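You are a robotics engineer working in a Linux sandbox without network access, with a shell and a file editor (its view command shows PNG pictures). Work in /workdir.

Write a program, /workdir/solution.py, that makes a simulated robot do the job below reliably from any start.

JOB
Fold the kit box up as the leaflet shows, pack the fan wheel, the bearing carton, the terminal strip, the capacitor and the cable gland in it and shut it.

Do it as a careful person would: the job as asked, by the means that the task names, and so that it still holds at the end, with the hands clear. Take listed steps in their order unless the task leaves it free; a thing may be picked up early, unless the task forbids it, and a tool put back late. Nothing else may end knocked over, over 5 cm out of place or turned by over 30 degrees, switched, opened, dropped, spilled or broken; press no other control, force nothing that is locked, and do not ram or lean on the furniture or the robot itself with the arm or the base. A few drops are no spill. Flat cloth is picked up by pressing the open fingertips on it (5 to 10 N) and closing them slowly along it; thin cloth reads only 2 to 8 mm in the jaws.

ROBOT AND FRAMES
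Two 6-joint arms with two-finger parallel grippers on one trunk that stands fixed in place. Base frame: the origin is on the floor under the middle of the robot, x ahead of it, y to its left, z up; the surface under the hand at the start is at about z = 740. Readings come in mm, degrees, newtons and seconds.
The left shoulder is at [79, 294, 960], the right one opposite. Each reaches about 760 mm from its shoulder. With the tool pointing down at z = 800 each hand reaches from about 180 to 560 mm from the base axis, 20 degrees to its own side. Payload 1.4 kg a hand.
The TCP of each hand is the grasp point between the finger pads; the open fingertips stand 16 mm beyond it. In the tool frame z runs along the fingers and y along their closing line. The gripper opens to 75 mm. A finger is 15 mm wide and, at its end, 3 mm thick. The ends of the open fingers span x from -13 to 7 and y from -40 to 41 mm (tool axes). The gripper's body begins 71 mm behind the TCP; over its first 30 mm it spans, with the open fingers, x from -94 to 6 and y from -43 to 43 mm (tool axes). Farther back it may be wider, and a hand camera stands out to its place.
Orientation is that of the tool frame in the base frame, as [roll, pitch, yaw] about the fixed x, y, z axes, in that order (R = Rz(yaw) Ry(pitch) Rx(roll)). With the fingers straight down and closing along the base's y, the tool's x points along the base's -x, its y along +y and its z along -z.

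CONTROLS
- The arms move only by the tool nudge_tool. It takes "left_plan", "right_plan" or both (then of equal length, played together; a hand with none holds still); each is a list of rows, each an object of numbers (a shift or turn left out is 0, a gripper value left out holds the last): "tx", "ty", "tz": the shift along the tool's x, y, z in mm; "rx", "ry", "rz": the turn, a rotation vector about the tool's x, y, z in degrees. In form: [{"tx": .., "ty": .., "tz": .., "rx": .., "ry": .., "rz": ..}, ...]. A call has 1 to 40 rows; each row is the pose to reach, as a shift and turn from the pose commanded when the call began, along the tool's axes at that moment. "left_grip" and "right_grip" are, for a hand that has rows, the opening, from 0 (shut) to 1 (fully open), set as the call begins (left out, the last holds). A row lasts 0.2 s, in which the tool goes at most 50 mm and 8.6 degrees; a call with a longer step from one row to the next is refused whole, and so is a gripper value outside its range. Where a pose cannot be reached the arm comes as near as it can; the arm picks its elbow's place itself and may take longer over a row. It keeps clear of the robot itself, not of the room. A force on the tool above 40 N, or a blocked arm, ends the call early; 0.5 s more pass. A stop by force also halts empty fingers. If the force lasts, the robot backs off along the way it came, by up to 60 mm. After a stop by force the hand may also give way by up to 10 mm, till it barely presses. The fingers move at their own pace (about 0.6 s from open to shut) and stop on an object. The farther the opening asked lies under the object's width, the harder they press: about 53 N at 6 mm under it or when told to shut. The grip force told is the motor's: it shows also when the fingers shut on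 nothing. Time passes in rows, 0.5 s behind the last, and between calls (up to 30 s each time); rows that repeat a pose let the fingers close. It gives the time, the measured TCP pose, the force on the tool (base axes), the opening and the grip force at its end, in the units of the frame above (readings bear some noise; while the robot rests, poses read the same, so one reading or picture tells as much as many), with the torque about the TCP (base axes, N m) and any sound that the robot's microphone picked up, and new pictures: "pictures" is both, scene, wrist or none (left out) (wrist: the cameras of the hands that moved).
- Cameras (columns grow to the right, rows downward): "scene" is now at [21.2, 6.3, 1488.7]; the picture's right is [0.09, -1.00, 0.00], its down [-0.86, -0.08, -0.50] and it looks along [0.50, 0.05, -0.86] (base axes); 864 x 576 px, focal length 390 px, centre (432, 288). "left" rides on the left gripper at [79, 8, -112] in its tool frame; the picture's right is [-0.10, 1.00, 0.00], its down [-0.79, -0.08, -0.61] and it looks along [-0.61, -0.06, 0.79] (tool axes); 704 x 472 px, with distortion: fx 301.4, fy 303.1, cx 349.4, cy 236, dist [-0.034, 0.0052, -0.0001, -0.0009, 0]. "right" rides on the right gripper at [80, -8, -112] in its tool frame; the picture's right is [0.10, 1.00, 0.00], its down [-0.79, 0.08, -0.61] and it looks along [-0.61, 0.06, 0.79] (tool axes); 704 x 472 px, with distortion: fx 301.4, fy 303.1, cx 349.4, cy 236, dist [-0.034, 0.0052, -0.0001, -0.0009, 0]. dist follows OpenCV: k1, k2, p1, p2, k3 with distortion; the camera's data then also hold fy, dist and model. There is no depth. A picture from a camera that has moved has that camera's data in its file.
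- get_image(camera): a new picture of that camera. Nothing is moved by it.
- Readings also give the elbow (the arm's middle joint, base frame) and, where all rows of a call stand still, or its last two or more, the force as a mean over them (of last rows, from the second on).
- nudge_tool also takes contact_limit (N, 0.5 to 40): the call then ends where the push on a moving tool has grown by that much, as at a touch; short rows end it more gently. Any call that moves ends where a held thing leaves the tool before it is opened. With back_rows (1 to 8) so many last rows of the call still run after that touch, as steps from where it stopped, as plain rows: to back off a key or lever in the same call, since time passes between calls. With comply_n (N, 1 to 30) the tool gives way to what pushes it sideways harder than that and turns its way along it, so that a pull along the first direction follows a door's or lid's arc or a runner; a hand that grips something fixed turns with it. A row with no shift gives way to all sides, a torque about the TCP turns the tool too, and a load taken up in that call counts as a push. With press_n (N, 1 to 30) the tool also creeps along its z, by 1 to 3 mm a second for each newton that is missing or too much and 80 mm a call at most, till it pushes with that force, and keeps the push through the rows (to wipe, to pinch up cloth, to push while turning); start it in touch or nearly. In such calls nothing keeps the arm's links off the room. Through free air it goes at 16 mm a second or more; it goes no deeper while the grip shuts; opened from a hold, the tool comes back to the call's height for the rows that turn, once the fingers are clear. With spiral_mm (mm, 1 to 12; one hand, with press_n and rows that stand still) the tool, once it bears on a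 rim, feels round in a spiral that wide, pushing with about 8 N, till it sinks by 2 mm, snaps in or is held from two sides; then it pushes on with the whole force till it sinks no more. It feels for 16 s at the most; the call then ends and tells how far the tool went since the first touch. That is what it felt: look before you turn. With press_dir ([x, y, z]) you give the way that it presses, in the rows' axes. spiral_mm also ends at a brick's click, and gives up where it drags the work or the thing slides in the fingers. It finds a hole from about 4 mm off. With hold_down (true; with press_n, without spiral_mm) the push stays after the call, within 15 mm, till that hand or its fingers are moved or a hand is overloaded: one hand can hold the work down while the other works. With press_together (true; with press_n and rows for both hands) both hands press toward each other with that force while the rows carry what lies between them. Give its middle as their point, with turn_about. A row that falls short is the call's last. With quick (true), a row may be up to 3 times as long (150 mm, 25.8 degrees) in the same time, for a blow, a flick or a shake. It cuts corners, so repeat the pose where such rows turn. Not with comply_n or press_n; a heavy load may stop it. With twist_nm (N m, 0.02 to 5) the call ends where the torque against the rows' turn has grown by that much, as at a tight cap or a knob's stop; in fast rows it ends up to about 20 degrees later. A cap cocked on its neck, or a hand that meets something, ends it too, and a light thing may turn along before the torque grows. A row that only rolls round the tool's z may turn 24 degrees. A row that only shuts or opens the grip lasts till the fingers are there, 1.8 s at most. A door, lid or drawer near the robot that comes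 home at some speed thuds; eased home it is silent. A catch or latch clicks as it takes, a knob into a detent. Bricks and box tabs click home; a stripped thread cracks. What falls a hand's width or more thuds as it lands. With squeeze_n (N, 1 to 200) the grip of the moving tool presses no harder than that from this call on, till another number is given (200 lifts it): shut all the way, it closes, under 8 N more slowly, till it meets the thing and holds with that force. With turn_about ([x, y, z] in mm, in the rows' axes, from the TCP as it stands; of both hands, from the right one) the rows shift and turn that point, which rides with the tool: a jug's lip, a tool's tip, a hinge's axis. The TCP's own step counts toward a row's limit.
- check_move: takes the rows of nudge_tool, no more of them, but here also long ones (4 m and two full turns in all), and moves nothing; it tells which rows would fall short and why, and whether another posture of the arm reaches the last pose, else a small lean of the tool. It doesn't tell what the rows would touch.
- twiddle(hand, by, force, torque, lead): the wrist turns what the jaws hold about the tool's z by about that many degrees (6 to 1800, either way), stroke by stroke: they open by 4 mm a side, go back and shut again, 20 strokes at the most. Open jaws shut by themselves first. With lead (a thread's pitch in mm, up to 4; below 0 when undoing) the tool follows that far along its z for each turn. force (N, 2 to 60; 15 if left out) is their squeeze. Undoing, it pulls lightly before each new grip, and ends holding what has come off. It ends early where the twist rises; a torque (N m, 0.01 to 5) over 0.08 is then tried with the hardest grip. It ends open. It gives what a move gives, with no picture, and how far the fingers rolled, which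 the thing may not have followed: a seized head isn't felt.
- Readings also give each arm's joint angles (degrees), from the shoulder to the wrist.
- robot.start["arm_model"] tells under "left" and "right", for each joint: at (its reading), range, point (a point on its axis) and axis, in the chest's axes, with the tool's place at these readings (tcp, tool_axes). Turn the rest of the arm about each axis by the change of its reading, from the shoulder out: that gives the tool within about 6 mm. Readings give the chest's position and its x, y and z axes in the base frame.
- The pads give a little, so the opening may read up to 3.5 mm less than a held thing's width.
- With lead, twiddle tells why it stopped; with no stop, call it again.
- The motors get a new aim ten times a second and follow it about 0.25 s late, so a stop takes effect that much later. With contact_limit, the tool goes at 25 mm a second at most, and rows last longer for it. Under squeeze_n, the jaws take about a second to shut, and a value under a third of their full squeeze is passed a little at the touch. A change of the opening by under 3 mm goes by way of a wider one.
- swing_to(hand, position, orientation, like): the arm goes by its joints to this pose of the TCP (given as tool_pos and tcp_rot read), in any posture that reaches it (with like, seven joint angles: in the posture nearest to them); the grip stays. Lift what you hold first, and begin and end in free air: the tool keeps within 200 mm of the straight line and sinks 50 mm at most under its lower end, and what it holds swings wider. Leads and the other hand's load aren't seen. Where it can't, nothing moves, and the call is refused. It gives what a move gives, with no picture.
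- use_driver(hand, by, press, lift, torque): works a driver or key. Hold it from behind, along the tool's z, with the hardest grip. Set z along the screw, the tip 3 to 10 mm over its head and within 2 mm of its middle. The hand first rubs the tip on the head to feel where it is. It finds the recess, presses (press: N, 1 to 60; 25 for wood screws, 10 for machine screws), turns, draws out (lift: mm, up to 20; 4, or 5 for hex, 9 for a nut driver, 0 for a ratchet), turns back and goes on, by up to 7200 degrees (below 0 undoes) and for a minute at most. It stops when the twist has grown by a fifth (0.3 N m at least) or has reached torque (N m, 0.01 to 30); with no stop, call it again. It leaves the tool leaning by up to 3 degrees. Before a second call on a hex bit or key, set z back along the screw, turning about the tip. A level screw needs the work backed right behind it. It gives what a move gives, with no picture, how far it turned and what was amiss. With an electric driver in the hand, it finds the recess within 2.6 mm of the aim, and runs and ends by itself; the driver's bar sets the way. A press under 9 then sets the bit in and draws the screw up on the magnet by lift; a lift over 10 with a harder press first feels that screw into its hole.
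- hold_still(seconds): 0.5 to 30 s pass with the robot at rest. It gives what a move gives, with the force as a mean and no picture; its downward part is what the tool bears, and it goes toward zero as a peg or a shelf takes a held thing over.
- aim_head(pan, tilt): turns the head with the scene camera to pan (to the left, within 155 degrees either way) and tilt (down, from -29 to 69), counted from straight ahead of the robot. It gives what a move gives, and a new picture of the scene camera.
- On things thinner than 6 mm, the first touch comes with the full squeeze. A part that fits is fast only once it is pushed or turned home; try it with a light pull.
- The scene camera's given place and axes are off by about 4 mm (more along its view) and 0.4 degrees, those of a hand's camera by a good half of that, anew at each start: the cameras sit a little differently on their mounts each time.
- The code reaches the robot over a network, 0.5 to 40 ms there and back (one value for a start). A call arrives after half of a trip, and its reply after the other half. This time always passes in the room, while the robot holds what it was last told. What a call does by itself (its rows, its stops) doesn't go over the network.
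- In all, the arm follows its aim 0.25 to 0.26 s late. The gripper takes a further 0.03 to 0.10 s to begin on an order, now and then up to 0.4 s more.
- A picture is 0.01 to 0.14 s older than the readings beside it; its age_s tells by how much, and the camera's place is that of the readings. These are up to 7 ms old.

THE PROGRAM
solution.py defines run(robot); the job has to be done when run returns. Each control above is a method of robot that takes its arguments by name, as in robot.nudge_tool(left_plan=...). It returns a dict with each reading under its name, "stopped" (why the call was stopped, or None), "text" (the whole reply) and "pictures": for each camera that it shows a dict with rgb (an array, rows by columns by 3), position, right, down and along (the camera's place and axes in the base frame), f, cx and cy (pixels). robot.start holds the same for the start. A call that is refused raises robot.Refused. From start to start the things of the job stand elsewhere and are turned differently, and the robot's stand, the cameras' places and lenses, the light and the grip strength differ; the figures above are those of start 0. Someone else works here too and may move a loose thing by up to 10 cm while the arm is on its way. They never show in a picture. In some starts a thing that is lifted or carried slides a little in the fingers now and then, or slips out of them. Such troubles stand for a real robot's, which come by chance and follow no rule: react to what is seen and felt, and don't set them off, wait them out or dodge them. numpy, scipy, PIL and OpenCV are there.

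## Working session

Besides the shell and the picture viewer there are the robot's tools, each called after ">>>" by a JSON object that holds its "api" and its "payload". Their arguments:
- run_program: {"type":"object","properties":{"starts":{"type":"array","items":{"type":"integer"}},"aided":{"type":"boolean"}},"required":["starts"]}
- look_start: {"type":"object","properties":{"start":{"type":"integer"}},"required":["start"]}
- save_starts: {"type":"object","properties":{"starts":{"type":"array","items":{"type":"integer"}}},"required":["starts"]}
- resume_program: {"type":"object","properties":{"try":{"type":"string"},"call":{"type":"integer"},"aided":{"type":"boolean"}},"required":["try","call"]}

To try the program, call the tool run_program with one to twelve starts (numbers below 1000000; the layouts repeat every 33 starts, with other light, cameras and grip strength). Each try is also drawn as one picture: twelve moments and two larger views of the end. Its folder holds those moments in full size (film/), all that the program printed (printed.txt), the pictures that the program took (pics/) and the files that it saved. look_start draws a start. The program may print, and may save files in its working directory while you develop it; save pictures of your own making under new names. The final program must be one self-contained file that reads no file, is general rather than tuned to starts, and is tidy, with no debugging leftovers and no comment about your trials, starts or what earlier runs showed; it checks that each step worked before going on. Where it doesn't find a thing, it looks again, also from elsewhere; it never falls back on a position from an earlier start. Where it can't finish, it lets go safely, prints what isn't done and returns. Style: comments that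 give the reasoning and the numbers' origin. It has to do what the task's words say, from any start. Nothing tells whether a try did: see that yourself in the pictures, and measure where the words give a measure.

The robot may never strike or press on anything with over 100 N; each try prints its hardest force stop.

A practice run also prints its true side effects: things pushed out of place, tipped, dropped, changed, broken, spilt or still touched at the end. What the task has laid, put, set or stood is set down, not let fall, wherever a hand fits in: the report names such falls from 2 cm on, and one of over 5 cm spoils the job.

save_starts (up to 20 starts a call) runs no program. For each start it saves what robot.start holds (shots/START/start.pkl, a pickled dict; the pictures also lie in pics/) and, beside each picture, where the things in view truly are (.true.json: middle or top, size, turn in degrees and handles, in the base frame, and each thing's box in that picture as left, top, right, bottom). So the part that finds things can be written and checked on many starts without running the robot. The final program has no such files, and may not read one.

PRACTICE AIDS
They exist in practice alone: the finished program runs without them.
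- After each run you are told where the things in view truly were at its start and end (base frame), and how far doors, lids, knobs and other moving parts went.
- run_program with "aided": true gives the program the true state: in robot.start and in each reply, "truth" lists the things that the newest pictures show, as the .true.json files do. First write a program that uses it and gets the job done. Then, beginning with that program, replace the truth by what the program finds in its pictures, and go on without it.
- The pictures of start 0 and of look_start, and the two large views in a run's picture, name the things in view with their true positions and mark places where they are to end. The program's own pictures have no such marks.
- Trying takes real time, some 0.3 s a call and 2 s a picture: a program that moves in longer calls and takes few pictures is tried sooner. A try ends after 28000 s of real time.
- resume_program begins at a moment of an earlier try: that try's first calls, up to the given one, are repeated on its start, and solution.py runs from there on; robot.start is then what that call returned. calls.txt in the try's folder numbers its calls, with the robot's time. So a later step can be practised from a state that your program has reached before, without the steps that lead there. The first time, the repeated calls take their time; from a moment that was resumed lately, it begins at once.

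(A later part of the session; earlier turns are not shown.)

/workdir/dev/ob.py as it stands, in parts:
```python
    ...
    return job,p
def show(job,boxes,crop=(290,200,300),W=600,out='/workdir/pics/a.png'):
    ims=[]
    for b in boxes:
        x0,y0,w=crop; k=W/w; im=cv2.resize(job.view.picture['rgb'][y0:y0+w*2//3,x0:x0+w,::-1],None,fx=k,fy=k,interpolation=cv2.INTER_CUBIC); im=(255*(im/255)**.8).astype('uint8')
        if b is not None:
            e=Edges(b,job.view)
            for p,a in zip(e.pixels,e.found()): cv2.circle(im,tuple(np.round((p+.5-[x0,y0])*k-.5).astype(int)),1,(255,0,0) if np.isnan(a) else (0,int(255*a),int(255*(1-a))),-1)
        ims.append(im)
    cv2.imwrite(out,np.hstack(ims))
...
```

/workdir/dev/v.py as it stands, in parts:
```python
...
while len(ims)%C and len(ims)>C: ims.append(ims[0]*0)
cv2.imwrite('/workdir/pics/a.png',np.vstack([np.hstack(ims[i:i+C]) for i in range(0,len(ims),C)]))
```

>>> {"api": "run_program", "payload": {"starts": [88,89,97,98,66,72,75,81,82,84,95,69], "aided": false}}

```text
start 88: the program ran to its end; ended at 869 s after 521 calls; force stops 0; side effects: none; picture: runs/109_start88/film.png
truly, at the start (base frame, mm): kit box middle [357.0, -150.0, 741.0], turned -100.0 degrees; fan wheel middle [432.0, -461.0, 749.0], turned -139.0 degrees; kit box inside top [359.0, -150.0, 743.0], turned -100.0 degrees; bearing carton middle [468.0, 291.0, 748.0], turned -92.0 degrees; terminal strip middle [496.0, 214.0, 751.0], turned -76.0 degrees; capacitor middle [239.0, 185.0, 749.0], turned -16.0 degrees; cable gland middle [335.0, -437.0, 751.0], turned -87.0 degrees; kit box right side middle [333.0, -282.0, 741.0], turned to 0.0 degrees (shut 90.0, open 0.0); kit box front wall middle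 [269.0, -134.0, 741.0], turned to -0.0 degrees (shut 90.0, open 0.0); kit box right front ear middle [243.0, -266.0, 741.0], turned to -0.0 degrees (shut 90.0, open 0.0); kit box back wall middle [445.0, -166.0, 741.0], turned to -0.0 degrees (shut 90.0, open 0.0); kit box right back ear middle [421.0, -298.0, 741.0], turned to 0.0 degrees (shut 90.0, open 0.0); kit box wall top middle [244.0, -130.0, 741.0], turned to -0.0 degrees (shut 90.0, open 0.0); kit box inner wall middle [219.0, -125.0, 741.0], turned to -0.0 degrees (shut 90.0, open 0.0); kit box lid middle [528.0, -181.0, 741.0], turned to -0.0 degrees (shut 90.0, open 0.0); kit box right lid wing middle [508.0, -303.0, 741.0], turned to 0.0 degrees (shut 90.0, open 0.0)
truly, at the end (base frame, mm): kit box middle [276.0, -34.0, 741.0], turned 1.0 degrees; fan wheel middle [305.0, 8.0, 752.0], turned 55.0 degrees; kit box inside top [276.0, -33.0, 743.0], turned 1.0 degrees; bearing carton middle [273.0, -36.0, 751.0], turned -93.0 degrees; terminal strip middle [196.0, -15.0, 754.0], turned -4.0 degrees; capacitor middle [219.0, 16.0, 752.0], turned 4.0 degrees; cable gland middle [412.0, -26.0, 751.0], turned 167.0 degrees; kit box lid flap middle [273.0, 104.0, 897.0], turned to 61.3 degrees (shut 90.0, open 0.0); kit box lid middle [273.0, 91.0, 826.0], turned to 29.0 degrees (shut 90.0, open 0.0); kit box wall top middle [278.0, -98.0, 787.0], turned to 80.2 degrees (shut 90.0, open 0.0); kit box right lid wing middle [382.0, 80.0, 835.0], turned to 85.4 degrees (shut 90.0, open 0.0); kit box front wall middle [278.0, -101.0, 764.0], turned to 89.4 degrees (shut 90.0, open 0.0); kit box inner wall middle [278.0, -94.0, 766.0], turned to 98.8 degrees (shut 90.0, open 0.0)
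truly, parts that move: kit box right side turns from 90 (shut) to 0 (open) degrees: 0 at the start, 0 to 144.6 on the way, 91.7 at the end; kit box front wall turns from 90 (shut) to 0 (open) degrees: -0 at the start, -0 to 92.5 on the way, 89.4 at the end; kit box right front ear turns from 90 (shut) to 0 (open) degrees: -0 at the start, -23.9 to 144.9 on the way, 89.6 at the end; kit box back wall turns from 90 (shut) to 0 (open) degrees: -0 at the start, -0.6 to 88.8 on the way, 38.1 at the end; kit box right back ear turns from 90 (shut) to 0 (open) degrees: 0 at the start, -23.8 to 154.5 on the way, 89.3 at the end; kit box wall top turns from 90 (shut) to 0 (open) degrees: -0 at the start, -0.2 to 98.4 on the way, 80.2 at the end; kit box inner wall turns from 90 (shut) to 0 (open) degrees: -0 at the start, -0 to 111.2 on the way, 98.8 at the end; kit box lid turns from 90 (shut) to 0 (open) degrees: -0 at the start, -0.1 to 60.5 on the way, 29 at the end
setting the capacitor aside: stopped in row 1 (left hand): the held thing left the tool; the commanded pose is now the measured one; looking again
packing the fan wheel: the fan wheel is not in the fingers; looking again
packing the cable gland: stopped in row 27 (right hand): the held thing left the tool; the commanded pose is now the measured one; looking again
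packing the cable gland: the right hand cannot reach; looking again
packing the cable gland: the right hand cannot reach; looking again
packing the cable gland: the right hand cannot reach; looking again
packing the cable gland: the right hand cannot reach; looking again
Stopped: packing the cable gland did not work.  Not done: pack the cable gland; check the packing; turn the lid to the right hand; shut the lid; press the lid home.

start 89: the program ran to its end; ended at 645 s after 387 calls; force stops 0; side effects: none; picture: runs/109_start89/film.png
truly, at the start (base frame, mm): kit box middle [440.0, -118.0, 741.0], turned -111.0 degrees; fan wheel middle [702.0, -385.0, 749.0], turned -123.0 degrees; kit box inside top [441.0, -118.0, 743.0], turned -111.0 degrees; bearing carton middle [393.0, 163.0, 748.0], turned 145.0 degrees; terminal strip middle [484.0, 90.0, 751.0], turned 81.0 degrees; capacitor middle [533.0, 191.0, 749.0], turned 174.0 degrees; cable gland middle [404.0, -322.0, 751.0], turned 166.0 degrees; kit box right front ear middle [305.0, -209.0, 741.0], turned to -0.0 degrees (shut 90.0, open 0.0); kit box right side middle [391.0, -243.0, 741.0], turned to 0.0 degrees (shut 90.0, open 0.0); kit box front wall middle [356.0, -85.0, 741.0], turned to -0.0 degrees (shut 90.0, open 0.0); kit box wall top middle [332.0, -76.0, 741.0], turned to -0.0 degrees (shut 90.0, open 0.0); kit box inner wall middle [309.0, -67.0, 741.0], turned to -0.0 degrees (shut 90.0, open 0.0); kit box right back ear middle [474.0, -275.0, 741.0], turned to 0.0 degrees (shut 90.0, open 0.0); kit box back wall middle [523.0, -150.0, 741.0], turned to -0.0 degrees (shut 90.0, open 0.0); kit box right lid wing middle [559.0, -297.0, 741.0], turned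 to 0.0 degrees (shut 90.0, open 0.0); kit box left front ear middle [403.0, 41.0, 741.0], turned to -0.0 degrees (shut 90.0, open 0.0)
truly, at the end (base frame, mm): kit box middle [370.0, 21.0, 741.0], turned -87.0 degrees; fan wheel middle [478.0, -362.0, 749.0], turned -133.0 degrees; kit box inside top [372.0, 21.0, 743.0], turned -87.0 degrees; bearing carton middle [376.0, 251.0, 748.0], turned 169.0 degrees; terminal strip middle [437.0, 320.0, 751.0], turned -178.0 degrees; capacitor middle [466.0, 232.0, 749.0], turned 172.0 degrees; cable gland middle [404.0, -322.0, 751.0], turned 166.0 degrees; kit box left side middle [364.0, 133.0, 764.0], turned to 88.6 degrees (shut 90.0, open 0.0); kit box left lid wing middle [475.0, 135.0, 836.0], turned to 86.0 degrees (shut 90.0, open 0.0); kit box left front ear middle [302.0, 101.0, 765.0], turned to 89.6 degrees (shut 90.0, open 0.0); kit box right side middle [376.0, -90.0, 764.0], turned to 89.6 degrees (shut 90.0, open 0.0)
truly, parts that move: kit box right front ear turns from 90 (shut) to 0 (open) degrees: -0 at the start, -30.8 to 144.1 on the way, 89.6 at the end; kit box right side turns from 90 (shut) to 0 (open) degrees: 0 at the start, 0 to 147.3 on the way, 89.6 at the end; kit box front wall turns from 90 (shut) to 0 (open) degrees: -0 at the start, -0.1 to 91.3 on the way, 89.5 at the end; kit box wall top turns from 90 (shut) to 0 (open) degrees: -0 at the start, -0 to 97.6 on the way, 79 at the end; kit box inner wall turns from 90 (shut) to 0 (open) degrees: -0 at the start, -0 to 111.1 on the way, 99.9 at the end; kit box right back ear turns from 90 (shut) to 0 (open) degrees: 0 at the start, -30.7 to 151.7 on the way, 88.1 at the end; kit box back wall turns from 90 (shut) to 0 (open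) degrees: -0 at the start, -0.6 to 89.6 on the way, 39.2 at the end; kit box right lid wing turns from 90 (shut) to 0 (open) degrees: 0 at the start, 0 to 144.1 on the way, 85.3 at the end
folding the flap: the right hand cannot reach; looking again
folding the flap: the right hand cannot reach; looking again
folding the flap: the right hand cannot reach; looking again
Stopped: folding the flap did not work.  Not done: fold the flap; pack the fan wheel; pack the bearing carton; pack the terminal strip; pack the capacitor; pack the cable gland; check the packing; turn the lid to the right hand; shut the lid; press the lid home.

start 97: the program ran to its end; ended at 770 s after 464 calls; force stops 0; side effects: none; picture: runs/109_start97/film.png
truly, at the start (base frame, mm): kit box middle [321.0, -114.0, 741.0], turned -81.0 degrees; fan wheel middle [505.0, -285.0, 749.0], turned -178.0 degrees; kit box inside top [322.0, -114.0, 743.0], turned -81.0 degrees; bearing carton middle [355.0, 100.0, 748.0], turned -102.0 degrees; terminal strip middle [338.0, 278.0, 751.0], turned 125.0 degrees; capacitor middle [195.0, 96.0, 749.0], turned -115.0 degrees; cable gland middle [374.0, -393.0, 751.0], turned 42.0 degrees; kit box left side middle [299.0, 18.0, 741.0], turned to 0.0 degrees (shut 90.0, open 0.0); kit box left front ear middle [208.0, 3.0, 741.0], turned to -0.0 degrees (shut 90.0, open 0.0); kit box left back ear middle [386.0, 33.0, 741.0], turned to 0.0 degrees (shut 90.0, open 0.0); kit box right side middle [343.0, -246.0, 741.0], turned to 0.0 degrees (shut 90.0, open 0.0); kit box right back ear middle [430.0, -232.0, 741.0], turned to 0.0 degrees (shut 90.0, open 0.0); kit box right front ear middle [252.0, -261.0, 741.0], turned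 to -0.0 degrees (shut 90.0, open 0.0); kit box back wall middle [409.0, -99.0, 741.0], turned to -0.0 degrees (shut 90.0, open 0.0); kit box front wall middle [233.0, -129.0, 741.0], turned to -0.0 degrees (shut 90.0, open 0.0); kit box wall top middle [207.0, -133.0, 741.0], turned to -0.0 degrees (shut 90.0, open 0.0)
truly, at the end (base frame, mm): kit box middle [377.0, 8.0, 741.0], turned 179.0 degrees; fan wheel middle [317.0, 5.0, 752.0], turned -154.0 degrees; kit box inside top [377.0, 6.0, 743.0], turned 179.0 degrees; bearing carton middle [375.0, 19.0, 751.0], turned 89.0 degrees; terminal strip middle [430.0, 27.0, 754.0], turned -1.0 degrees; cable gland middle [370.0, -32.0, 754.0], turned 72.0 degrees
truly, parts that move: kit box left side turns from 90 (shut) to 0 (open) degrees: 0 at the start, -0.1 to 145.6 on the way, 89.8 at the end; kit box left front ear turns from 90 (shut) to 0 (open) degrees: -0 at the start, -26.4 to 146 on the way, 89.6 at the end; kit box left back ear turns from 90 (shut) to 0 (open) degrees: 0 at the start, -26.3 to 151.3 on the way, 89.4 at the end; kit box right side turns from 90 (shut) to 0 (open) degrees: 0 at the start, 0 to 147.2 on the way, 89.6 at the end; kit box right back ear turns from 90 (shut) to 0 (open) degrees: 0 at the start, -30.3 to 149.8 on the way, 89.3 at the end; kit box right front ear turns from 90 (shut) to 0 (open) degrees: -0 at the start, -30.3 to 143.7 on the way, 89.6 at the end; kit box back wall turns from 90 (shut) to 0 (open) degrees: -0 at the start, -0.6 to 90.6 on the way, 87.4 at the end; kit box front wall turns from 90 (shut) to 0 (open) degrees: -0 at the start, -0.1 to 92.3 on the way, 89.5 at the end
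The box is folded, packed and shut.

start 98: the program ran to its end; ended at 752 s after 449 calls; force stops 0; side effects: none; picture: runs/109_start98/film.png
truly, at the start (base frame, mm): kit box middle [448.0, -5.0, 741.0], turned -86.0 degrees; fan wheel middle [335.0, -360.0, 749.0], turned 58.0 degrees; kit box inside top [450.0, -4.0, 743.0], turned -86.0 degrees; bearing carton middle [487.0, 252.0, 748.0], turned 120.0 degrees; terminal strip middle [349.0, 205.0, 751.0], turned 168.0 degrees; capacitor middle [563.0, 269.0, 749.0], turned -128.0 degrees; cable gland middle [417.0, -332.0, 751.0], turned 133.0 degrees; kit box inner wall middle [308.0, -13.0, 741.0], turned to -0.0 degrees (shut 90.0, open 0.0); kit box wall top middle [333.0, -12.0, 741.0], turned to -0.0 degrees (shut 90.0, open 0.0); kit box right front ear middle [365.0, -144.0, 741.0], turned to -0.0 degrees (shut 90.0, open 0.0); kit box front wall middle [359.0, -10.0, 741.0], turned to -0.0 degrees (shut 90.0, open 0.0); kit box right side middle [456.0, -138.0, 741.0], turned to 0.0 degrees (shut 90.0, open 0.0); kit box left front ear middle [348.0, 124.0, 741.0], turned to -0.0 degrees (shut 90.0, open 0.0); kit box left side middle [440.0, 129.0, 741.0], turned to 0.0 degrees (shut 90.0, open 0.0); kit box right back ear middle [545.0, -133.0, 741.0], turned to 0.0 degrees (shut 90.0, open 0.0); kit box back wall middle [537.0, 1.0, 741.0], turned to -0.0 degrees (shut 90.0, open 0.0)
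truly, at the end (base frame, mm): kit box middle [369.0, -14.0, 741.0], turned -179.0 degrees; fan wheel middle [305.0, -12.0, 752.0], turned 57.0 degrees; kit box inside top [369.0, -15.0, 743.0], turned -179.0 degrees; terminal strip middle [421.0, 9.0, 754.0], turned 0.0 degrees; cable gland middle [358.0, -48.0, 754.0], turned 134.0 degrees
truly, parts that move: kit box inner wall turns from 90 (shut) to 0 (open) degrees: -0 at the start, -0 to 109.3 on the way, 94.3 at the end; kit box wall top turns from 90 (shut) to 0 (open) degrees: -0 at the start, -0 to 97.7 on the way, 84.7 at the end; kit box right front ear turns from 90 (shut) to 0 (open) degrees: -0 at the start, -27.4 to 142.7 on the way, 89.6 at the end; kit box front wall turns from 90 (shut) to 0 (open) degrees: -0 at the start, -0.1 to 92.1 on the way, 89.4 at the end; kit box right side turns from 90 (shut) to 0 (open) degrees: 0 at the start, 0 to 145.9 on the way, 89.6 at the end; kit box left front ear turns from 90 (shut) to 0 (open) degrees: -0 at the start, -28.5 to 143.4 on the way, 89.6 at the end; kit box left side turns from 90 (shut) to 0 (open) degrees: 0 at the start, 0 to 146.8 on the way, 89.6 at the end; kit box right back ear turns from 90 (shut) to 0 (open) degrees: 0 at the start, -27.4 to 154.9 on the way, 89.5 at the end
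packing the terminal strip: stopped in row 12 (left hand): the held thing left the tool; the commanded pose is now the measured one; looking again
The box is folded, packed and shut.

start 66: the program ran to its end; ended at 815 s after 492 calls; force stops 0; side effects: none; picture: runs/109_start66/film.png
truly, at the start (base frame, mm): kit box middle [486.0, -15.0, 741.0], turned 85.0 degrees; fan wheel middle [401.0, -261.0, 749.0], turned -123.0 degrees; kit box inside top [484.0, -15.0, 743.0], turned 85.0 degrees; bearing carton middle [472.0, 406.0, 748.0], turned 70.0 degrees; terminal strip middle [313.0, 348.0, 751.0], turned -77.0 degrees; capacitor middle [537.0, 262.0, 749.0], turned 109.0 degrees; cable gland middle [499.0, -220.0, 751.0], turned 36.0 degrees; kit box left back ear middle [387.0, -141.0, 741.0], turned to 0.0 degrees (shut 90.0, open 0.0); kit box left side middle [475.0, -148.0, 741.0], turned to 0.0 degrees (shut 90.0, open 0.0); kit box left lid wing middle [301.0, -123.0, 741.0], turned to 0.0 degrees (shut 90.0, open 0.0)
truly, at the end (base frame, mm): kit box middle [374.0, -10.0, 741.0], turned -180.0 degrees; fan wheel middle [314.0, -12.0, 752.0], turned -100.0 degrees; kit box inside top [374.0, -12.0, 743.0], turned -180.0 degrees; cable gland middle [366.0, -46.0, 754.0], turned 21.0 degrees
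truly, parts that move: kit box left back ear turns from 90 (shut) to 0 (open) degrees: 0 at the start, -22.2 to 154.7 on the way, 91.9 at the end; kit box left side turns from 90 (shut) to 0 (open) degrees: 0 at the start, 0 to 144.1 on the way, 89.7 at the end; kit box left lid wing turns from 90 (shut) to 0 (open) degrees: 0 at the start, 0 to 146 on the way, 87.6 at the end; kit box right lid wing turns from 90 (shut) to 0 (open) degrees: 0 at the start, 0 to 145.4 on the way, 87.6 at the end; kit box right back ear turns from 90 (shut) to 0 (open) degrees: 0 at the start, -29 to 151.7 on the way, 89.5 at the end; kit box right side turns from 90 (shut) to 0 (open) degrees: 0 at the start, 0 to 146.9 on the way, 89.6 at the end; kit box lid turns from 90 (shut) to 0 (open) degrees: -0 at the start, -0.2 to 94.3 on the way, 94.3 at the end; kit box back wall turns from 90 (shut) to 0 (open) degrees: -0 at the start, -0.6 to 90.6 on the way, 88.7 at the end
moving the box: left hand out of reach, approached as far as the arm can; looking again
packing the fan wheel: the fan wheel is not in the fingers; looking again
The box is folded, packed and shut.

start 72: the program ran to its end; ended at 803 s after 490 calls; force stops 0; side effects: none; picture: runs/109_start72/film.png
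truly, at the start (base frame, mm): kit box middle [496.0, -68.0, 741.0], turned 116.0 degrees; fan wheel middle [499.0, -330.0, 749.0], turned -124.0 degrees; kit box inside top [495.0, -69.0, 743.0], turned 116.0 degrees; bearing carton middle [478.0, 380.0, 748.0], turned 84.0 degrees; terminal strip middle [358.0, 125.0, 751.0], turned 127.0 degrees; capacitor middle [340.0, 281.0, 749.0], turned 14.0 degrees; cable gland middle [345.0, -333.0, 751.0], turned 55.0 degrees; kit box lid middle [340.0, -144.0, 741.0], turned to -0.0 degrees (shut 90.0, open 0.0); kit box lid flap middle [269.0, -178.0, 741.0], turned to 0.0 degrees (shut 90.0, open 0.0); kit box right lid wing middle [284.0, -33.0, 741.0], turned to 0.0 degrees (shut 90.0, open 0.0); kit box back wall middle [416.0, -107.0, 741.0], turned to -0.0 degrees (shut 90.0, open 0.0); kit box right back ear middle [358.0, 14.0, 741.0], turned to 0.0 degrees (shut 90.0, open 0.0); kit box left lid wing middle [392.0, -256.0, 741.0], turned to 0.0 degrees (shut 90.0, open 0.0); kit box right side middle [438.0, 53.0, 741.0], turned to 0.0 degrees (shut 90.0, open 0.0); kit box left back ear middle [475.0, -227.0, 741.0], turned to 0.0 degrees (shut 90.0, open 0.0); kit box right front ear middle [520.0, 93.0, 741.0], turned to -0.0 degrees (shut 90.0, open 0.0)
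truly, at the end (base frame, mm): kit box middle [372.0, -7.0, 741.0], turned -179.0 degrees; kit box inside top [372.0, -9.0, 743.0], turned -179.0 degrees; bearing carton middle [370.0, 9.0, 751.0], turned -93.0 degrees; terminal strip middle [426.0, 17.0, 754.0], turned 0.0 degrees; capacitor middle [417.0, -32.0, 752.0], turned -179.0 degrees
truly, parts that move: kit box lid turns from 90 (shut) to 0 (open) degrees: -0 at the start, -0.1 to 94.2 on the way, 94.2 at the end; kit box lid flap turns from 90 (shut) to 0 (open) degrees: 0 at the start, -16.6 to 104.5 on the way, 85.8 at the end; kit box right lid wing turns from 90 (shut) to 0 (open) degrees: 0 at the start, 0 to 145.9 on the way, 87.6 at the end; kit box back wall turns from 90 (shut) to 0 (open) degrees: -0 at the start, -0.6 to 90.6 on the way, 88.9 at the end; kit box right back ear turns from 90 (shut) to 0 (open) degrees: 0 at the start, -27.5 to 152.7 on the way, 89.5 at the end; kit box left lid wing turns from 90 (shut) to 0 (open) degrees: 0 at the start, 0 to 145.8 on the way, 87.6 at the end; kit box right side turns from 90 (shut) to 0 (open) degrees: 0 at the start, 0 to 146 on the way, 89.6 at the end; kit box left back ear turns from 90 (shut) to 0 (open) degrees: 0 at the start, -25.8 to 152.2 on the way, 92 at the end
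packing the bearing carton: stopped in row 13 (left hand): the held thing left the tool; the commanded pose is now the measured one; looking again
The box is folded, packed and shut.

start 75: the program ran to its end; ended at 802 s after 472 calls; force stops 0; side effects: none; picture: runs/109_start75/film.png
truly, at the start (base frame, mm): kit box middle [514.0, -116.0, 741.0], turned 104.0 degrees; kit box inside top [512.0, -116.0, 743.0], turned 104.0 degrees; bearing carton middle [369.0, 125.0, 748.0], turned -166.0 degrees; terminal strip middle [565.0, 196.0, 751.0], turned 24.0 degrees; capacitor middle [464.0, 153.0, 749.0], turned 79.0 degrees; cable gland middle [299.0, -374.0, 751.0], turned -38.0 degrees; kit box lid flap middle [268.0, -176.0, 741.0], turned to 0.0 degrees (shut 90.0, open 0.0); kit box lid middle [345.0, -157.0, 741.0], turned to -0.0 degrees (shut 90.0, open 0.0); kit box left lid wing middle [372.0, -278.0, 741.0], turned to 0.0 degrees (shut 90.0, open 0.0); kit box right lid wing middle [313.0, -37.0, 741.0], turned to 0.0 degrees (shut 90.0, open 0.0); kit box back wall middle [427.0, -137.0, 741.0], turned to -0.0 degrees (shut 90.0, open 0.0); kit box left back ear middle [459.0, -267.0, 741.0], turned to 0.0 degrees (shut 90.0, open 0.0); kit box right back ear middle [396.0, -7.0, 741.0], turned to 0.0 degrees (shut 90.0, open 0.0); kit box left side middle [545.0, -246.0, 741.0], turned to 0.0 degrees (shut 90.0, open 0.0); kit box right side middle [482.0, 15.0, 741.0], turned to 0.0 degrees (shut 90.0, open 0.0); kit box front wall middle [600.0, -95.0, 741.0], turned to -0.0 degrees (shut 90.0, open 0.0)
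truly, at the end (base frame, mm): kit box middle [376.0, 8.0, 741.0], turned 179.0 degrees; fan wheel middle [313.0, 9.0, 752.0], turned -39.0 degrees; kit box inside top [376.0, 6.0, 743.0], turned 179.0 degrees; cable gland middle [366.0, -28.0, 754.0], turned -9.0 degrees
truly, parts that move: kit box lid flap turns from 90 (shut) to 0 (open) degrees: 0 at the start, -16.2 to 108.7 on the way, 84.6 at the end; kit box lid turns from 90 (shut) to 0 (open) degrees: -0 at the start, -0.1 to 95.1 on the way, 95.1 at the end; kit box left lid wing turns from 90 (shut) to 0 (open) degrees: 0 at the start, 0 to 145 on the way, 87.6 at the end; kit box right lid wing turns from 90 (shut) to 0 (open) degrees: 0 at the start, 0 to 144.4 on the way, 87.6 at the end; kit box back wall turns from 90 (shut) to 0 (open) degrees: -0 at the start, -0.7 to 90.6 on the way, 87.9 at the end; kit box left back ear turns from 90 (shut) to 0 (open) degrees: 0 at the start, -27.8 to 154.2 on the way, 89.4 at the end; kit box right back ear turns from 90 (shut) to 0 (open) degrees: 0 at the start, -27.9 to 150.8 on the way, 89.3 at the end; kit box left side turns from 90 (shut) to 0 (open) degrees: 0 at the start, 0 to 146.1 on the way, 89 at the end
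The box is folded, packed and shut.

start 81: the program ran to its end; ended at 797 s after 481 calls; force stops 0; side effects: none; picture: runs/109_start81/film.png
truly, at the start (base frame, mm): kit box middle [354.0, -167.0, 741.0], turned -101.0 degrees; fan wheel middle [346.0, -423.0, 749.0], turned -148.0 degrees; kit box inside top [356.0, -167.0, 743.0], turned -101.0 degrees; bearing carton middle [448.0, 35.0, 748.0], turned 170.0 degrees; terminal strip middle [335.0, 59.0, 751.0], turned 21.0 degrees; capacitor middle [405.0, 177.0, 749.0], turned 54.0 degrees; cable gland middle [234.0, -422.0, 751.0], turned 73.0 degrees; kit box left front ear middle [288.0, -18.0, 741.0], turned to -0.0 degrees (shut 90.0, open 0.0); kit box left side middle [379.0, -35.0, 741.0], turned to 0.0 degrees (shut 90.0, open 0.0); kit box wall top middle [241.0, -146.0, 741.0], turned to -0.0 degrees (shut 90.0, open 0.0); kit box inner wall middle [216.0, -141.0, 741.0], turned to -0.0 degrees (shut 90.0, open 0.0); kit box front wall middle [266.0, -150.0, 741.0], turned to -0.0 degrees (shut 90.0, open 0.0); kit box right side middle [329.0, -299.0, 741.0], turned to 0.0 degrees (shut 90.0, open 0.0); kit box right front ear middle [239.0, -282.0, 741.0], turned to -0.0 degrees (shut 90.0, open 0.0); kit box right back ear middle [416.0, -315.0, 741.0], turned to 0.0 degrees (shut 90.0, open 0.0); kit box back wall middle [442.0, -183.0, 741.0], turned to -0.0 degrees (shut 90.0, open 0.0)
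truly, at the end (base frame, mm): kit box middle [367.0, 4.0, 741.0], turned -180.0 degrees; fan wheel middle [303.0, 3.0, 752.0], turned -119.0 degrees; kit box inside top [367.0, 2.0, 743.0], turned -180.0 degrees; bearing carton middle [364.0, 18.0, 751.0], turned 90.0 degrees; terminal strip middle [421.0, 22.0, 754.0], turned -180.0 degrees; capacitor middle [414.0, -29.0, 752.0], turned -180.0 degrees; cable gland middle [358.0, -33.0, 754.0], turned 165.0 degrees
truly, parts that move: kit box left front ear turns from 90 (shut) to 0 (open) degrees: -0 at the start, -27.1 to 146.4 on the way, 89.6 at the end; kit box left side turns from 90 (shut) to 0 (open) degrees: 0 at the start, 0 to 145.8 on the way, 88.9 at the end; kit box wall top turns from 90 (shut) to 0 (open) degrees: -0 at the start, -0 to 98.7 on the way, 83.8 at the end; kit box inner wall turns from 90 (shut) to 0 (open) degrees: -0 at the start, -0 to 110.4 on the way, 96.4 at the end; kit box front wall turns from 90 (shut) to 0 (open) degrees: -0 at the start, -0 to 92.8 on the way, 89.4 at the end; kit box right side turns from 90 (shut) to 0 (open) degrees: 0 at the start, 0 to 144.8 on the way, 89.5 at the end; kit box right front ear turns from 90 (shut) to 0 (open) degrees: -0 at the start, -24.4 to 145.3 on the way, 89.6 at the end; kit box right back ear turns from 90 (shut) to 0 (open) degrees: 0 at the start, -24.3 to 155.1 on the way, 89.3 at the end
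folding the right ears: right hand out of reach, approached as far as the arm can; looking again
The box is folded, packed and shut.

start 82: the program ran to its end; ended at 795 s after 476 calls; force stops 0; side effects: none; picture: runs/109_start82/film.png
truly, at the start (base frame, mm): kit box middle [389.0, -42.0, 741.0], turned -58.0 degrees; fan wheel middle [427.0, -410.0, 749.0], turned -172.0 degrees; kit box inside top [390.0, -41.0, 743.0], turned -58.0 degrees; bearing carton middle [673.0, 128.0, 748.0], turned 24.0 degrees; terminal strip middle [412.0, 289.0, 751.0], turned -120.0 degrees; capacitor middle [619.0, 247.0, 749.0], turned 125.0 degrees; cable gland middle [487.0, -226.0, 751.0], turned -60.0 degrees; kit box left back ear middle [394.0, 118.0, 741.0], turned to 0.0 degrees (shut 90.0, open 0.0); kit box left side middle [318.0, 72.0, 741.0], turned to 0.0 degrees (shut 90.0, open 0.0); kit box left lid wing middle [473.0, 156.0, 741.0], turned to 0.0 degrees (shut 90.0, open 0.0); kit box inner wall middle [269.0, -116.0, 741.0], turned to -0.0 degrees (shut 90.0, open 0.0); kit box wall top middle [291.0, -103.0, 741.0], turned to -0.0 degrees (shut 90.0, open 0.0); kit box front wall middle [313.0, -89.0, 741.0], turned to -0.0 degrees (shut 90.0, open 0.0); kit box back wall middle [465.0, 5.0, 741.0], turned to -0.0 degrees (shut 90.0, open 0.0); kit box left front ear middle [240.0, 23.0, 741.0], turned to -0.0 degrees (shut 90.0, open 0.0); kit box lid middle [536.0, 49.0, 741.0], turned to -0.0 degrees (shut 90.0, open 0.0)
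truly, at the end (base frame, mm): kit box middle [368.0, 7.0, 741.0], turned -179.0 degrees; kit box inside top [368.0, 6.0, 743.0], turned -179.0 degrees; bearing carton middle [365.0, 21.0, 751.0], turned -180.0 degrees; cable gland middle [356.0, -30.0, 754.0], turned -65.0 degrees
truly, parts that move: kit box left back ear turns from 90 (shut) to 0 (open) degrees: 0 at the start, -22.8 to 152.1 on the way, 89.5 at the end; kit box left side turns from 90 (shut) to 0 (open) degrees: 0 at the start, 0 to 144.3 on the way, 89.7 at the end; kit box left lid wing turns from 90 (shut) to 0 (open) degrees: 0 at the start, 0 to 143.8 on the way, 87.6 at the end; kit box inner wall turns from 90 (shut) to 0 (open) degrees: -0 at the start, -0 to 111.6 on the way, 97.4 at the end; kit box wall top turns from 90 (shut) to 0 (open) degrees: -0 at the start, -0 to 97.9 on the way, 81.6 at the end; kit box front wall turns from 90 (shut) to 0 (open) degrees: -0 at the start, -0 to 92.6 on the way, 89.4 at the end; kit box back wall turns from 90 (shut) to 0 (open) degrees: -0 at the start, -0.7 to 90.6 on the way, 87.6 at the end; kit box left front ear turns from 90 (shut) to 0 (open) degrees: -0 at the start, -22.8 to 145.6 on the way, 89.6 at the end
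setting the capacitor aside: the capacitor is not in the fingers; looking again
The box is folded, packed and shut.

start 84: the program ran to its end; ended at 814 s after 494 calls; force stops 0; side effects: none; picture: runs/109_start84/film.png
truly, at the start (base frame, mm): kit box middle [392.0, -36.0, 741.0], turned 35.0 degrees; fan wheel middle [418.0, -315.0, 749.0], turned 38.0 degrees; kit box inside top [391.0, -34.0, 743.0], turned 35.0 degrees; bearing carton middle [306.0, 316.0, 748.0], turned 146.0 degrees; terminal strip middle [232.0, 240.0, 751.0], turned -170.0 degrees; capacitor middle [265.0, 391.0, 749.0], turned -33.0 degrees; cable gland middle [324.0, -251.0, 751.0], turned 100.0 degrees; kit box right lid wing middle [392.0, 180.0, 741.0], turned to 0.0 degrees (shut 90.0, open 0.0); kit box lid middle [292.0, 106.0, 741.0], turned to -0.0 degrees (shut 90.0, open 0.0); kit box right back ear middle [451.0, 114.0, 741.0], turned to 0.0 degrees (shut 90.0, open 0.0); kit box lid flap middle [247.0, 171.0, 741.0], turned to 0.0 degrees (shut 90.0, open 0.0); kit box back wall middle [341.0, 37.0, 741.0], turned to -0.0 degrees (shut 90.0, open 0.0); kit box left back ear middle [232.0, -40.0, 741.0], turned to 0.0 degrees (shut 90.0, open 0.0); kit box left side middle [282.0, -113.0, 741.0], turned to 0.0 degrees (shut 90.0, open 0.0); kit box left lid wing middle [190.0, 37.0, 741.0], turned to 0.0 degrees (shut 90.0, open 0.0); kit box right side middle [502.0, 42.0, 741.0], turned to 0.0 degrees (shut 90.0, open 0.0)
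truly, at the end (base frame, mm): kit box middle [381.0, 7.0, 741.0], turned 179.0 degrees; fan wheel middle [319.0, 7.0, 752.0], turned 29.0 degrees; kit box inside top [381.0, 5.0, 743.0], turned 179.0 degrees; cable gland middle [374.0, -32.0, 754.0], turned 31.0 degrees
truly, parts that move: kit box right lid wing turns from 90 (shut) to 0 (open) degrees: 0 at the start, 0 to 146 on the way, 87.6 at the end; kit box lid turns from 90 (shut) to 0 (open) degrees: -0 at the start, -0.1 to 95.7 on the way, 95.7 at the end; kit box right back ear turns from 90 (shut) to 0 (open) degrees: 0 at the start, -28.7 to 154.8 on the way, 89.4 at the end; kit box lid flap turns from 90 (shut) to 0 (open) degrees: 0 at the start, -16.4 to 104.8 on the way, 83.8 at the end; kit box back wall turns from 90 (shut) to 0 (open) degrees: -0 at the start, -0.6 to 90.6 on the way, 87.4 at the end; kit box left back ear turns from 90 (shut) to 0 (open) degrees: 0 at the start, -30 to 152.9 on the way, 89.3 at the end; kit box left side turns from 90 (shut) to 0 (open) degrees: 0 at the start, 0 to 147.1 on the way, 89.8 at the end; kit box left lid wing turns from 90 (shut) to 0 (open) degrees: 0 at the start, 0 to 145.5 on the way, 87.6 at the end
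setting the fan wheel aside: the fan wheel is not in the fingers; looking again
packing the bearing carton: stopped in row 10 (left hand): the held thing left the tool; the commanded pose is now the measured one; looking again
The box is folded, packed and shut.

start 95: the program ran to its end; ended at 820 s after 493 calls; force stops 0; side effects: none; picture: runs/109_start95/film.png
truly, at the start (base frame, mm): kit box middle [472.0, 4.0, 741.0], turned -67.0 degrees; fan wheel middle [605.0, -213.0, 749.0], turned -41.0 degrees; kit box inside top [473.0, 5.0, 743.0], turned -67.0 degrees; bearing carton middle [563.0, 271.0, 748.0], turned -74.0 degrees; terminal strip middle [450.0, 233.0, 751.0], turned 74.0 degrees; capacitor middle [635.0, 277.0, 749.0], turned -20.0 degrees; cable gland middle [582.0, -288.0, 751.0], turned -49.0 degrees; kit box right front ear middle [439.0, -155.0, 741.0], turned to -0.0 degrees (shut 90.0, open 0.0)
truly, at the end (base frame, mm): kit box middle [377.0, -16.0, 741.0], turned -180.0 degrees; fan wheel middle [317.0, -18.0, 752.0], turned -33.0 degrees; kit box inside top [377.0, -18.0, 743.0], turned -180.0 degrees; bearing carton middle [370.0, -2.0, 751.0], turned 1.0 degrees; capacitor middle [424.0, -45.0, 752.0], turned -180.0 degrees
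truly, parts that move: kit box right front ear turns from 90 (shut) to 0 (open) degrees: -0 at the start, -29 to 144.9 on the way, 89.6 at the end; kit box left side turns from 90 (shut) to 0 (open) degrees: 0 at the start, 0 to 147 on the way, 89.5 at the end; kit box left back ear turns from 90 (shut) to 0 (open) degrees: 0 at the start, -29.2 to 150.4 on the way, 89.4 at the end; kit box left front ear turns from 90 (shut) to 0 (open) degrees: -0 at the start, -29.3 to 144.9 on the way, 89.6 at the end; kit box front wall turns from 90 (shut) to 0 (open) degrees: -0 at the start, -0 to 91.8 on the way, 89.4 at the end; kit box left lid wing turns from 90 (shut) to 0 (open) degrees: 0 at the start, 0 to 146.2 on the way, 87.6 at the end; kit box wall top turns from 90 (shut) to 0 (open) degrees: -0 at the start, -0 to 97.7 on the way, 85.1 at the end; kit box inner wall turns from 90 (shut) to 0 (open) degrees: -0 at the start, -0 to 110.1 on the way, 93.9 at the end
setting the fan wheel aside: the fan wheel is not in the fingers; looking again
The box is folded, packed and shut.

start 69: the program ran to its end; ended at 740 s after 438 calls; force stops 0; side effects: none; picture: runs/109_start69/film.png
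truly, at the start (base frame, mm): kit box middle [462.0, 6.0, 741.0], turned -89.0 degrees; fan wheel middle [411.0, -340.0, 749.0], turned -49.0 degrees; kit box inside top [463.0, 6.0, 743.0], turned -89.0 degrees; bearing carton middle [491.0, 304.0, 748.0], turned -169.0 degrees; terminal strip middle [527.0, 231.0, 751.0], turned -17.0 degrees; capacitor middle [379.0, 235.0, 749.0], turned 110.0 degrees; kit box right front ear middle [372.0, -129.0, 741.0], turned to -0.0 degrees (shut 90.0, open 0.0); kit box inner wall middle [321.0, 4.0, 741.0], turned to -0.0 degrees (shut 90.0, open 0.0); kit box wall top middle [347.0, 4.0, 741.0], turned to -0.0 degrees (shut 90.0, open 0.0); kit box right side middle [464.0, -128.0, 741.0], turned to 0.0 degrees (shut 90.0, open 0.0); kit box front wall middle [372.0, 5.0, 741.0], turned to -0.0 degrees (shut 90.0, open 0.0); kit box right back ear middle [553.0, -126.0, 741.0], turned to 0.0 degrees (shut 90.0, open 0.0); kit box left front ear middle [368.0, 139.0, 741.0], turned to -0.0 degrees (shut 90.0, open 0.0); kit box back wall middle [551.0, 8.0, 741.0], turned to -0.0 degrees (shut 90.0, open 0.0); kit box left side middle [459.0, 140.0, 741.0], turned to 0.0 degrees (shut 90.0, open 0.0); kit box right lid wing middle [640.0, -114.0, 741.0], turned to 0.0 degrees (shut 90.0, open 0.0)
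truly, at the end (base frame, mm): kit box middle [369.0, 7.0, 741.0], turned -179.0 degrees; fan wheel middle [308.0, 4.0, 752.0], turned -18.0 degrees; kit box inside top [369.0, 6.0, 743.0], turned -179.0 degrees
truly, parts that move: kit box right front ear turns from 90 (shut) to 0 (open) degrees: -0 at the start, -28.9 to 142.6 on the way, 89.6 at the end; kit box inner wall turns from 90 (shut) to 0 (open) degrees: -0 at the start, -0 to 111.2 on the way, 97.1 at the end; kit box wall top turns from 90 (shut) to 0 (open) degrees: -0 at the start, -0 to 97.8 on the way, 81.9 at the end; kit box right side turns from 90 (shut) to 0 (open) degrees: 0 at the start, 0 to 146.9 on the way, 89.5 at the end; kit box front wall turns from 90 (shut) to 0 (open) degrees: -0 at the start, -0.1 to 92.3 on the way, 89.4 at the end; kit box right back ear turns from 90 (shut) to 0 (open) degrees: 0 at the start, -28.8 to 153.2 on the way, 89.3 at the end; kit box left front ear turns from 90 (shut) to 0 (open) degrees: -0 at the start, -26.8 to 145 on the way, 89.6 at the end; kit box back wall turns from 90 (shut) to 0 (open) degrees: -0 at the start, -0.7 to 90.6 on the way, 87.9 at the end
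The box is folded, packed and shut.
```

```bash
cd /workdir; ls runs/109_start88 runs/109_start88/pics | tail -42 | tr '\n' ' '; tail -75 runs/109_start88/calls.txt | cut -c1-170 | head -48; ls runs/109_start89/pics | tail -12 | tr '\n' ' '
```

```text
314_scene.json 314_scene.png 333_scene.json 333_scene.png 341_scene.json 341_scene.png 348_scene.json 348_scene.png 369_scene.json 369_scene.png 377_scene.json 377_scene.png 384_scene.json 384_scene.png 404_scene.json 404_scene.png 424_scene.json 424_scene.png 442_scene.json 442_scene.png 452_scene.json 452_scene.png 464_scene.json 464_scene.png 476_scene.json 476_scene.png 488_scene.json 488_scene.png 500_scene.json 500_scene.png 511_scene.json 511_scene.png 523_scene.json 523_scene.png 533_scene.json 533_scene.png 543_scene.json 543_scene.png 553_scene.json 553_scene.png 563_scene.json 563_scene.png 447 766.7 s swing_to
448 766.7 s check_move
449 767.6 s nudge_tool
450 769.0 s nudge_tool
451 770.9 s nudge_tool
452 775.3 s nudge_tool
453 776.4 s nudge_tool
454 777.6 s nudge_tool
455 778.8 s nudge_tool
456 780.3 s nudge_tool
457 782.0 s swing_to
458 782.0 s get_image
459 783.6 s swing_to
460 783.6 s check_move
461 784.6 s nudge_tool
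462 785.9 s nudge_tool
463 787.8 s nudge_tool
464 793.8 s nudge_tool
465 794.5 s swing_to
466 795.5 s nudge_tool
467 797.2 s nudge_tool
468 799.0 s swing_to
469 799.0 s get_image
470 801.2 s swing_to
471 801.2 s check_move
472 802.2 s nudge_tool
473 803.5 s nudge_tool
474 809.0 s nudge_tool
475 814.8 s nudge_tool
476 815.9 s nudge_tool
477 817.1 s nudge_tool
478 818.2 s nudge_tool
479 819.8 s nudge_tool
480 821.5 s swing_to
481 821.5 s get_image
482 824.2 s swing_to
483 824.2 s check_move
484 825.2 s nudge_tool
485 826.5 s nudge_tool
486 828.4 s nudge_tool
487 829.2 s swing_to
488 830.2 s nudge_tool
489 831.9 s nudge_tool
490 833.5 s swing_to
491 833.5 s get_image
492 835.7 s swing_to
493 835.7 s check_move
494 836.7 s nudge_tool
363_scene.json 363_scene.png 383_scene.json 383_scene.png 403_scene.json 403_scene.png 411_scene.json 411_scene.png 419_scene.json 419_scene.png 427_scene.json 427_scene.png 
```

```bash
cd /workdir; cat > dev/w.py <<'E'
"""w.py run:NNN ... montage of a self-contained run's scene pictures"""
import sys,cv2,os,numpy as np
W=int(os.environ.get('W',470)); C=int(os.environ.get('C',3)); x0,y0,w=map(int,os.environ.get('CROP','290,200,300').split(','))
ims=[]
for a in sys.argv[1:]:
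    r,n=a.split(':'); im=cv2.imread(f'/workdir/runs/{r}/pics/{int(n):03d}_scene.png')[y0:y0+w*4//5,x0:x0+w]
    im=cv2.resize(im,(W,W*4//5),interpolation=cv2.INTER_CUBIC); im=(255*(im/255)**.8).astype('uint8'); cv2.putText(im,a,(4,18),0,.6,(0,0,255),2); ims.append(im)
while len(ims)%C: ims.append(ims[0]*0)
cv2.imwrite('/workdir/pics/a.png',np.vstack([np.hstack(ims[i:i+C]) for i in range(0,len(ims),C)]))
E
python dev/w.py 109_start88:500 109_start88:511 109_start88:523 109_start88:563 109_start89:403 109_start89:427
```

```text
(no output)
```

View /workdir/pics/a.png

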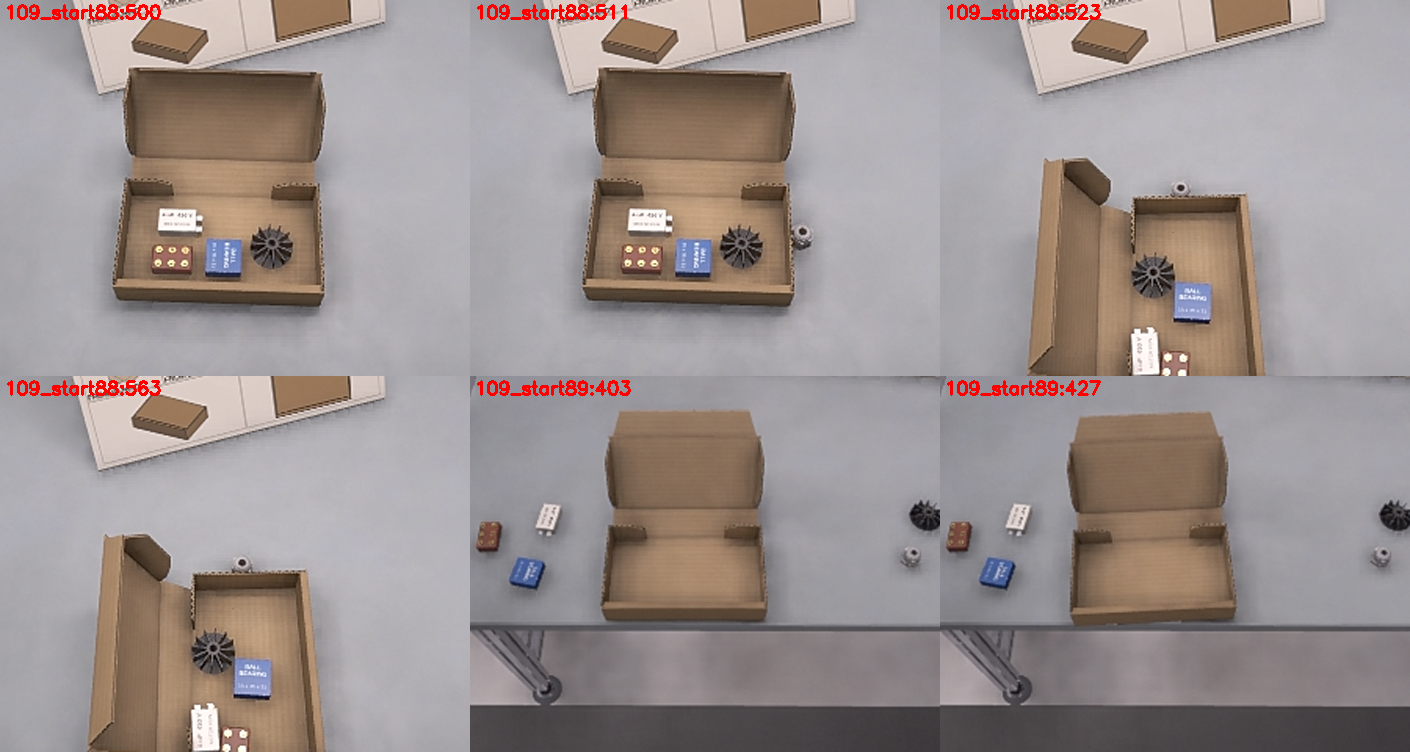

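```bash
cd /workdir; python - <<'E'
import glob,re
import numpy as np
out={}
for d in sorted(glob.glob('runs/09[0-9]_start*')+glob.glob('runs/10[0-4]_start*')):
    try: L=open(d+'/log.txt').read()
    except: continue
    for m in re.finditer(r'== \d+ pack the ([a-z ]+)\n(.*?)took',L,re.S):
        for a in re.finditer(r'set_down:\d+ \|. aim\[\S+ \S+ (74\d)\] got\[\s*\S+\s+\S+\s+([\d.]+)\s*\].*?F\[\s*\S+\s+\S+\s+(-[2-9]|-\d\d)\]',m[2]):
            out.setdefault(m[1],[]).append(round(float(a[2])-int(a[1])))
for k,v in out.items(): print(k,sorted(v))
E
grep -h "left the tool" runs/0[89]*/printed.txt runs/10[0-49]_*/printed.txt | sed -E 's/ hand\).*//; s/stopped in //' | sort | uniq -c | sort -k2 | head -50; cat dev/margins.py | head -50
```

```text
fan wheel [-1, 0, 0, 0, 0, 1, 1, 1, 1, 1, 1, 1, 1, 1, 1, 1, 1, 1, 1, 1, 1, 1, 2, 2, 2, 2, 2, 2, 2, 2, 2, 2, 2, 2, 2, 2, 2, 3, 3, 3, 3]
bearing carton [0, 0, 1, 1, 1, 1, 1, 1, 1, 2, 2, 2, 2, 2, 2, 2, 2, 2, 2, 2, 2, 2, 2, 2, 2, 2, 2, 2, 2, 2, 3, 3, 3, 3, 3, 3, 3, 4, 4, 5, 5]
terminal strip [-1, 0, 0, 1, 1, 1, 1, 1, 1, 1, 1, 1, 1, 1, 1, 1, 1, 1, 1, 1, 1, 2, 2, 2, 2, 2, 2, 2, 2, 2, 2, 2, 2, 2, 3, 3, 4, 4, 5, 11]
capacitor [-1, 0, 0, 0, 0, 1, 1, 1, 1, 1, 1, 1, 1, 1, 1, 1, 1, 1, 1, 2, 2, 2, 2, 2, 2, 2, 2, 2, 2, 2, 3, 3, 3, 3, 3, 3, 3, 3, 3, 6, 6]
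cable gland [-1, -1, 0, 0, 0, 0, 0, 0, 0, 1, 1, 1, 1, 1, 1, 1, 1, 1, 2, 2, 2, 2, 2, 2, 2, 2, 2, 2, 2, 2, 2, 2, 2, 2, 3, 3, 3, 3, 4]
      1 bending the back wall: row 12 (left
      1 bending the front wall: row 12 (right
      1 bending the front wall: row 9 (right
      1 packing the bearing carton: row 10 (left
      1 packing the bearing carton: row 13 (left
      2 packing the bearing carton: row 16 (left
      1 packing the bearing carton: row 17 (left
      1 packing the bearing carton: row 27 (left
      1 packing the bearing carton: row 8 (left
      1 packing the bearing carton: row 9 (left
      1 packing the cable gland: row 10 (right
      1 packing the cable gland: row 16 (right
      1 packing the cable gland: row 26 (right
      1 packing the cable gland: row 27 (right
      1 packing the cable gland: row 3 (right
      1 packing the capacitor: row 9 (left
      1 packing the fan wheel: row 21 (right
      1 packing the fan wheel: row 23 (right
      1 packing the fan wheel: row 29 (right
      1 packing the terminal strip: row 12 (left
      1 packing the terminal strip: row 16 (left
      1 packing the terminal strip: row 17 (left
      1 packing the terminal strip: row 18 (left
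      1 setting the bearing carton aside: row 10 (left
      1 setting the bearing carton aside: row 8 (left
      1 setting the capacitor aside: row 1 (left
      1 setting the capacitor aside: row 16 (left
      1 setting the capacitor aside: row 8 (left
      1 setting the terminal strip aside: row 10 (left
      1 setting the terminal strip aside: row 15 (left
      1 shutting the lid: row 1 (left
      1 shutting the lid: row 3 (left
"""least joint room of each primitive over arm models and stand offsets"""
import sys,glob; sys.path.insert(0,'/workdir/dev')
from dry import *
from multiprocessing import Pool
Hand.feasible=lambda s,a:a
Across.finger=lambda s,w:(42 if abs(s.point[1])>100 else (0 if w>0 else -60),50)
def one(runno):
    f=sorted(glob.glob(f'/workdir/runs/{runno}/job*.pkl'),key=lambda p:int(p.split('job')[-1][:-4]))[5]
    i,job=pickle.load(open(f,'rb')); rig=job.rig; rig.call=lambda *a,**k: rec.append(None); l,r=rig.left,rig.right
    for h in (l,r): h.arm.limits[2,0]=20
    B=lambda at,**k: Box({q.replace('_',' '):v for q,v in k.items()}).at(*at)
    route=lambda a,b:[B(np.array(a)+t*(np.array(b)-a)) for t in np.linspace(0,1,13)]
    def shut(at):
        front, back = Across(l, (-68, 0), -U), Across(r, (68, 0), U)
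        lower_lid(front, back, Lid(35,62)); tuck_flap(front, back, 21); press_lid(l); seat_tabs(l)
    P={'sideL':(SIDES_AT,lambda at:fold_side(l,0),3),'sideR':(SIDES_AT,lambda at:fold_side(r,0),3),
       'earL':(SIDES_AT,lambda at:fold_ears(l,[-1,1]),3),'earR':(SIDES_AT,lambda at:fold_ears(r,[-1,1]),3),
       'tipF':(FRONT_AT,lambda at:tip_over_wall(l,-1),3),'roll':(FRONT_AT,lambda at:roll_front(l),3),'tipB':(FRONT_AT,lambda at:tip_over_wall(r,1),3),
       'carry1':(FRONT_AT,lambda at:carry_box(r,route(at,PACK_AT)),9),
       'raise':(PACK_AT,lambda at:raise_lid(r,B(at,back_wall=13)),3),'wingL':(PACK_AT,lambda at:fold_wing(l,B(at,back_wall=40,lid=35)),3),
       'wingR':(PACK_AT,lambda at:fold_wing(r,B(at,back_wall=33,lid=38)),3),'flap':(PACK_AT,lambda at:fold_flap(r,B(at,back_wall=28,lid=40)),3),
       'carry2':(PACK_AT,lambda at:carry_box(r,route(at,SHUT_AT)),9),'shut':(SHUT_AT,shut,60)}
    out={}
    for name,(at,f,jaw) in P.items():
        if sel and name not in sel: continue
        for d in OFF:
            a=np.array(at)+d; rec.clear(); rig.frame=on_table(*a); rig.obstacles=np.array([[400,0,700]]); JW[0]=jaw; e=0
            for h in rig.hands.values(): h.park()
            try: f(a)
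            except Trouble as t: e=1
            R=[x for x in rec if x]; w=min(R); out[name,d]=(-99 if e else w[0],)+w[1:5]
    return out
OFF=eval(sys.argv[3]) if len(sys.argv)>3 else [(0,0,0),(17,0,0),(-17,0,0),(-60,0,0),(0,17,7),(0,-17,-7),(0,17,-7),(0,-17,7)]
sel=sys.argv[2].split(',') if len(sys.argv)>2 else None
runs=[s if "_" in s else "102_start"+s for s in sys.argv[1].split(",")]
with Pool(2) as p: res=p.map(one,runs)
print(OFF)
for name in dict.fromkeys(k[0] for k in res[0]):
    print('%-7s'%name,' '.join('%4.0f/%-3.0f%s%d'%(min(o[name,d][0] for o in res),np.median([o[name,d][0] for o in res]),*min(o[name,d] for o in res)[1:3]) for d in OFF), min(o[name,OFF[0]] for o in res)[3:])
```

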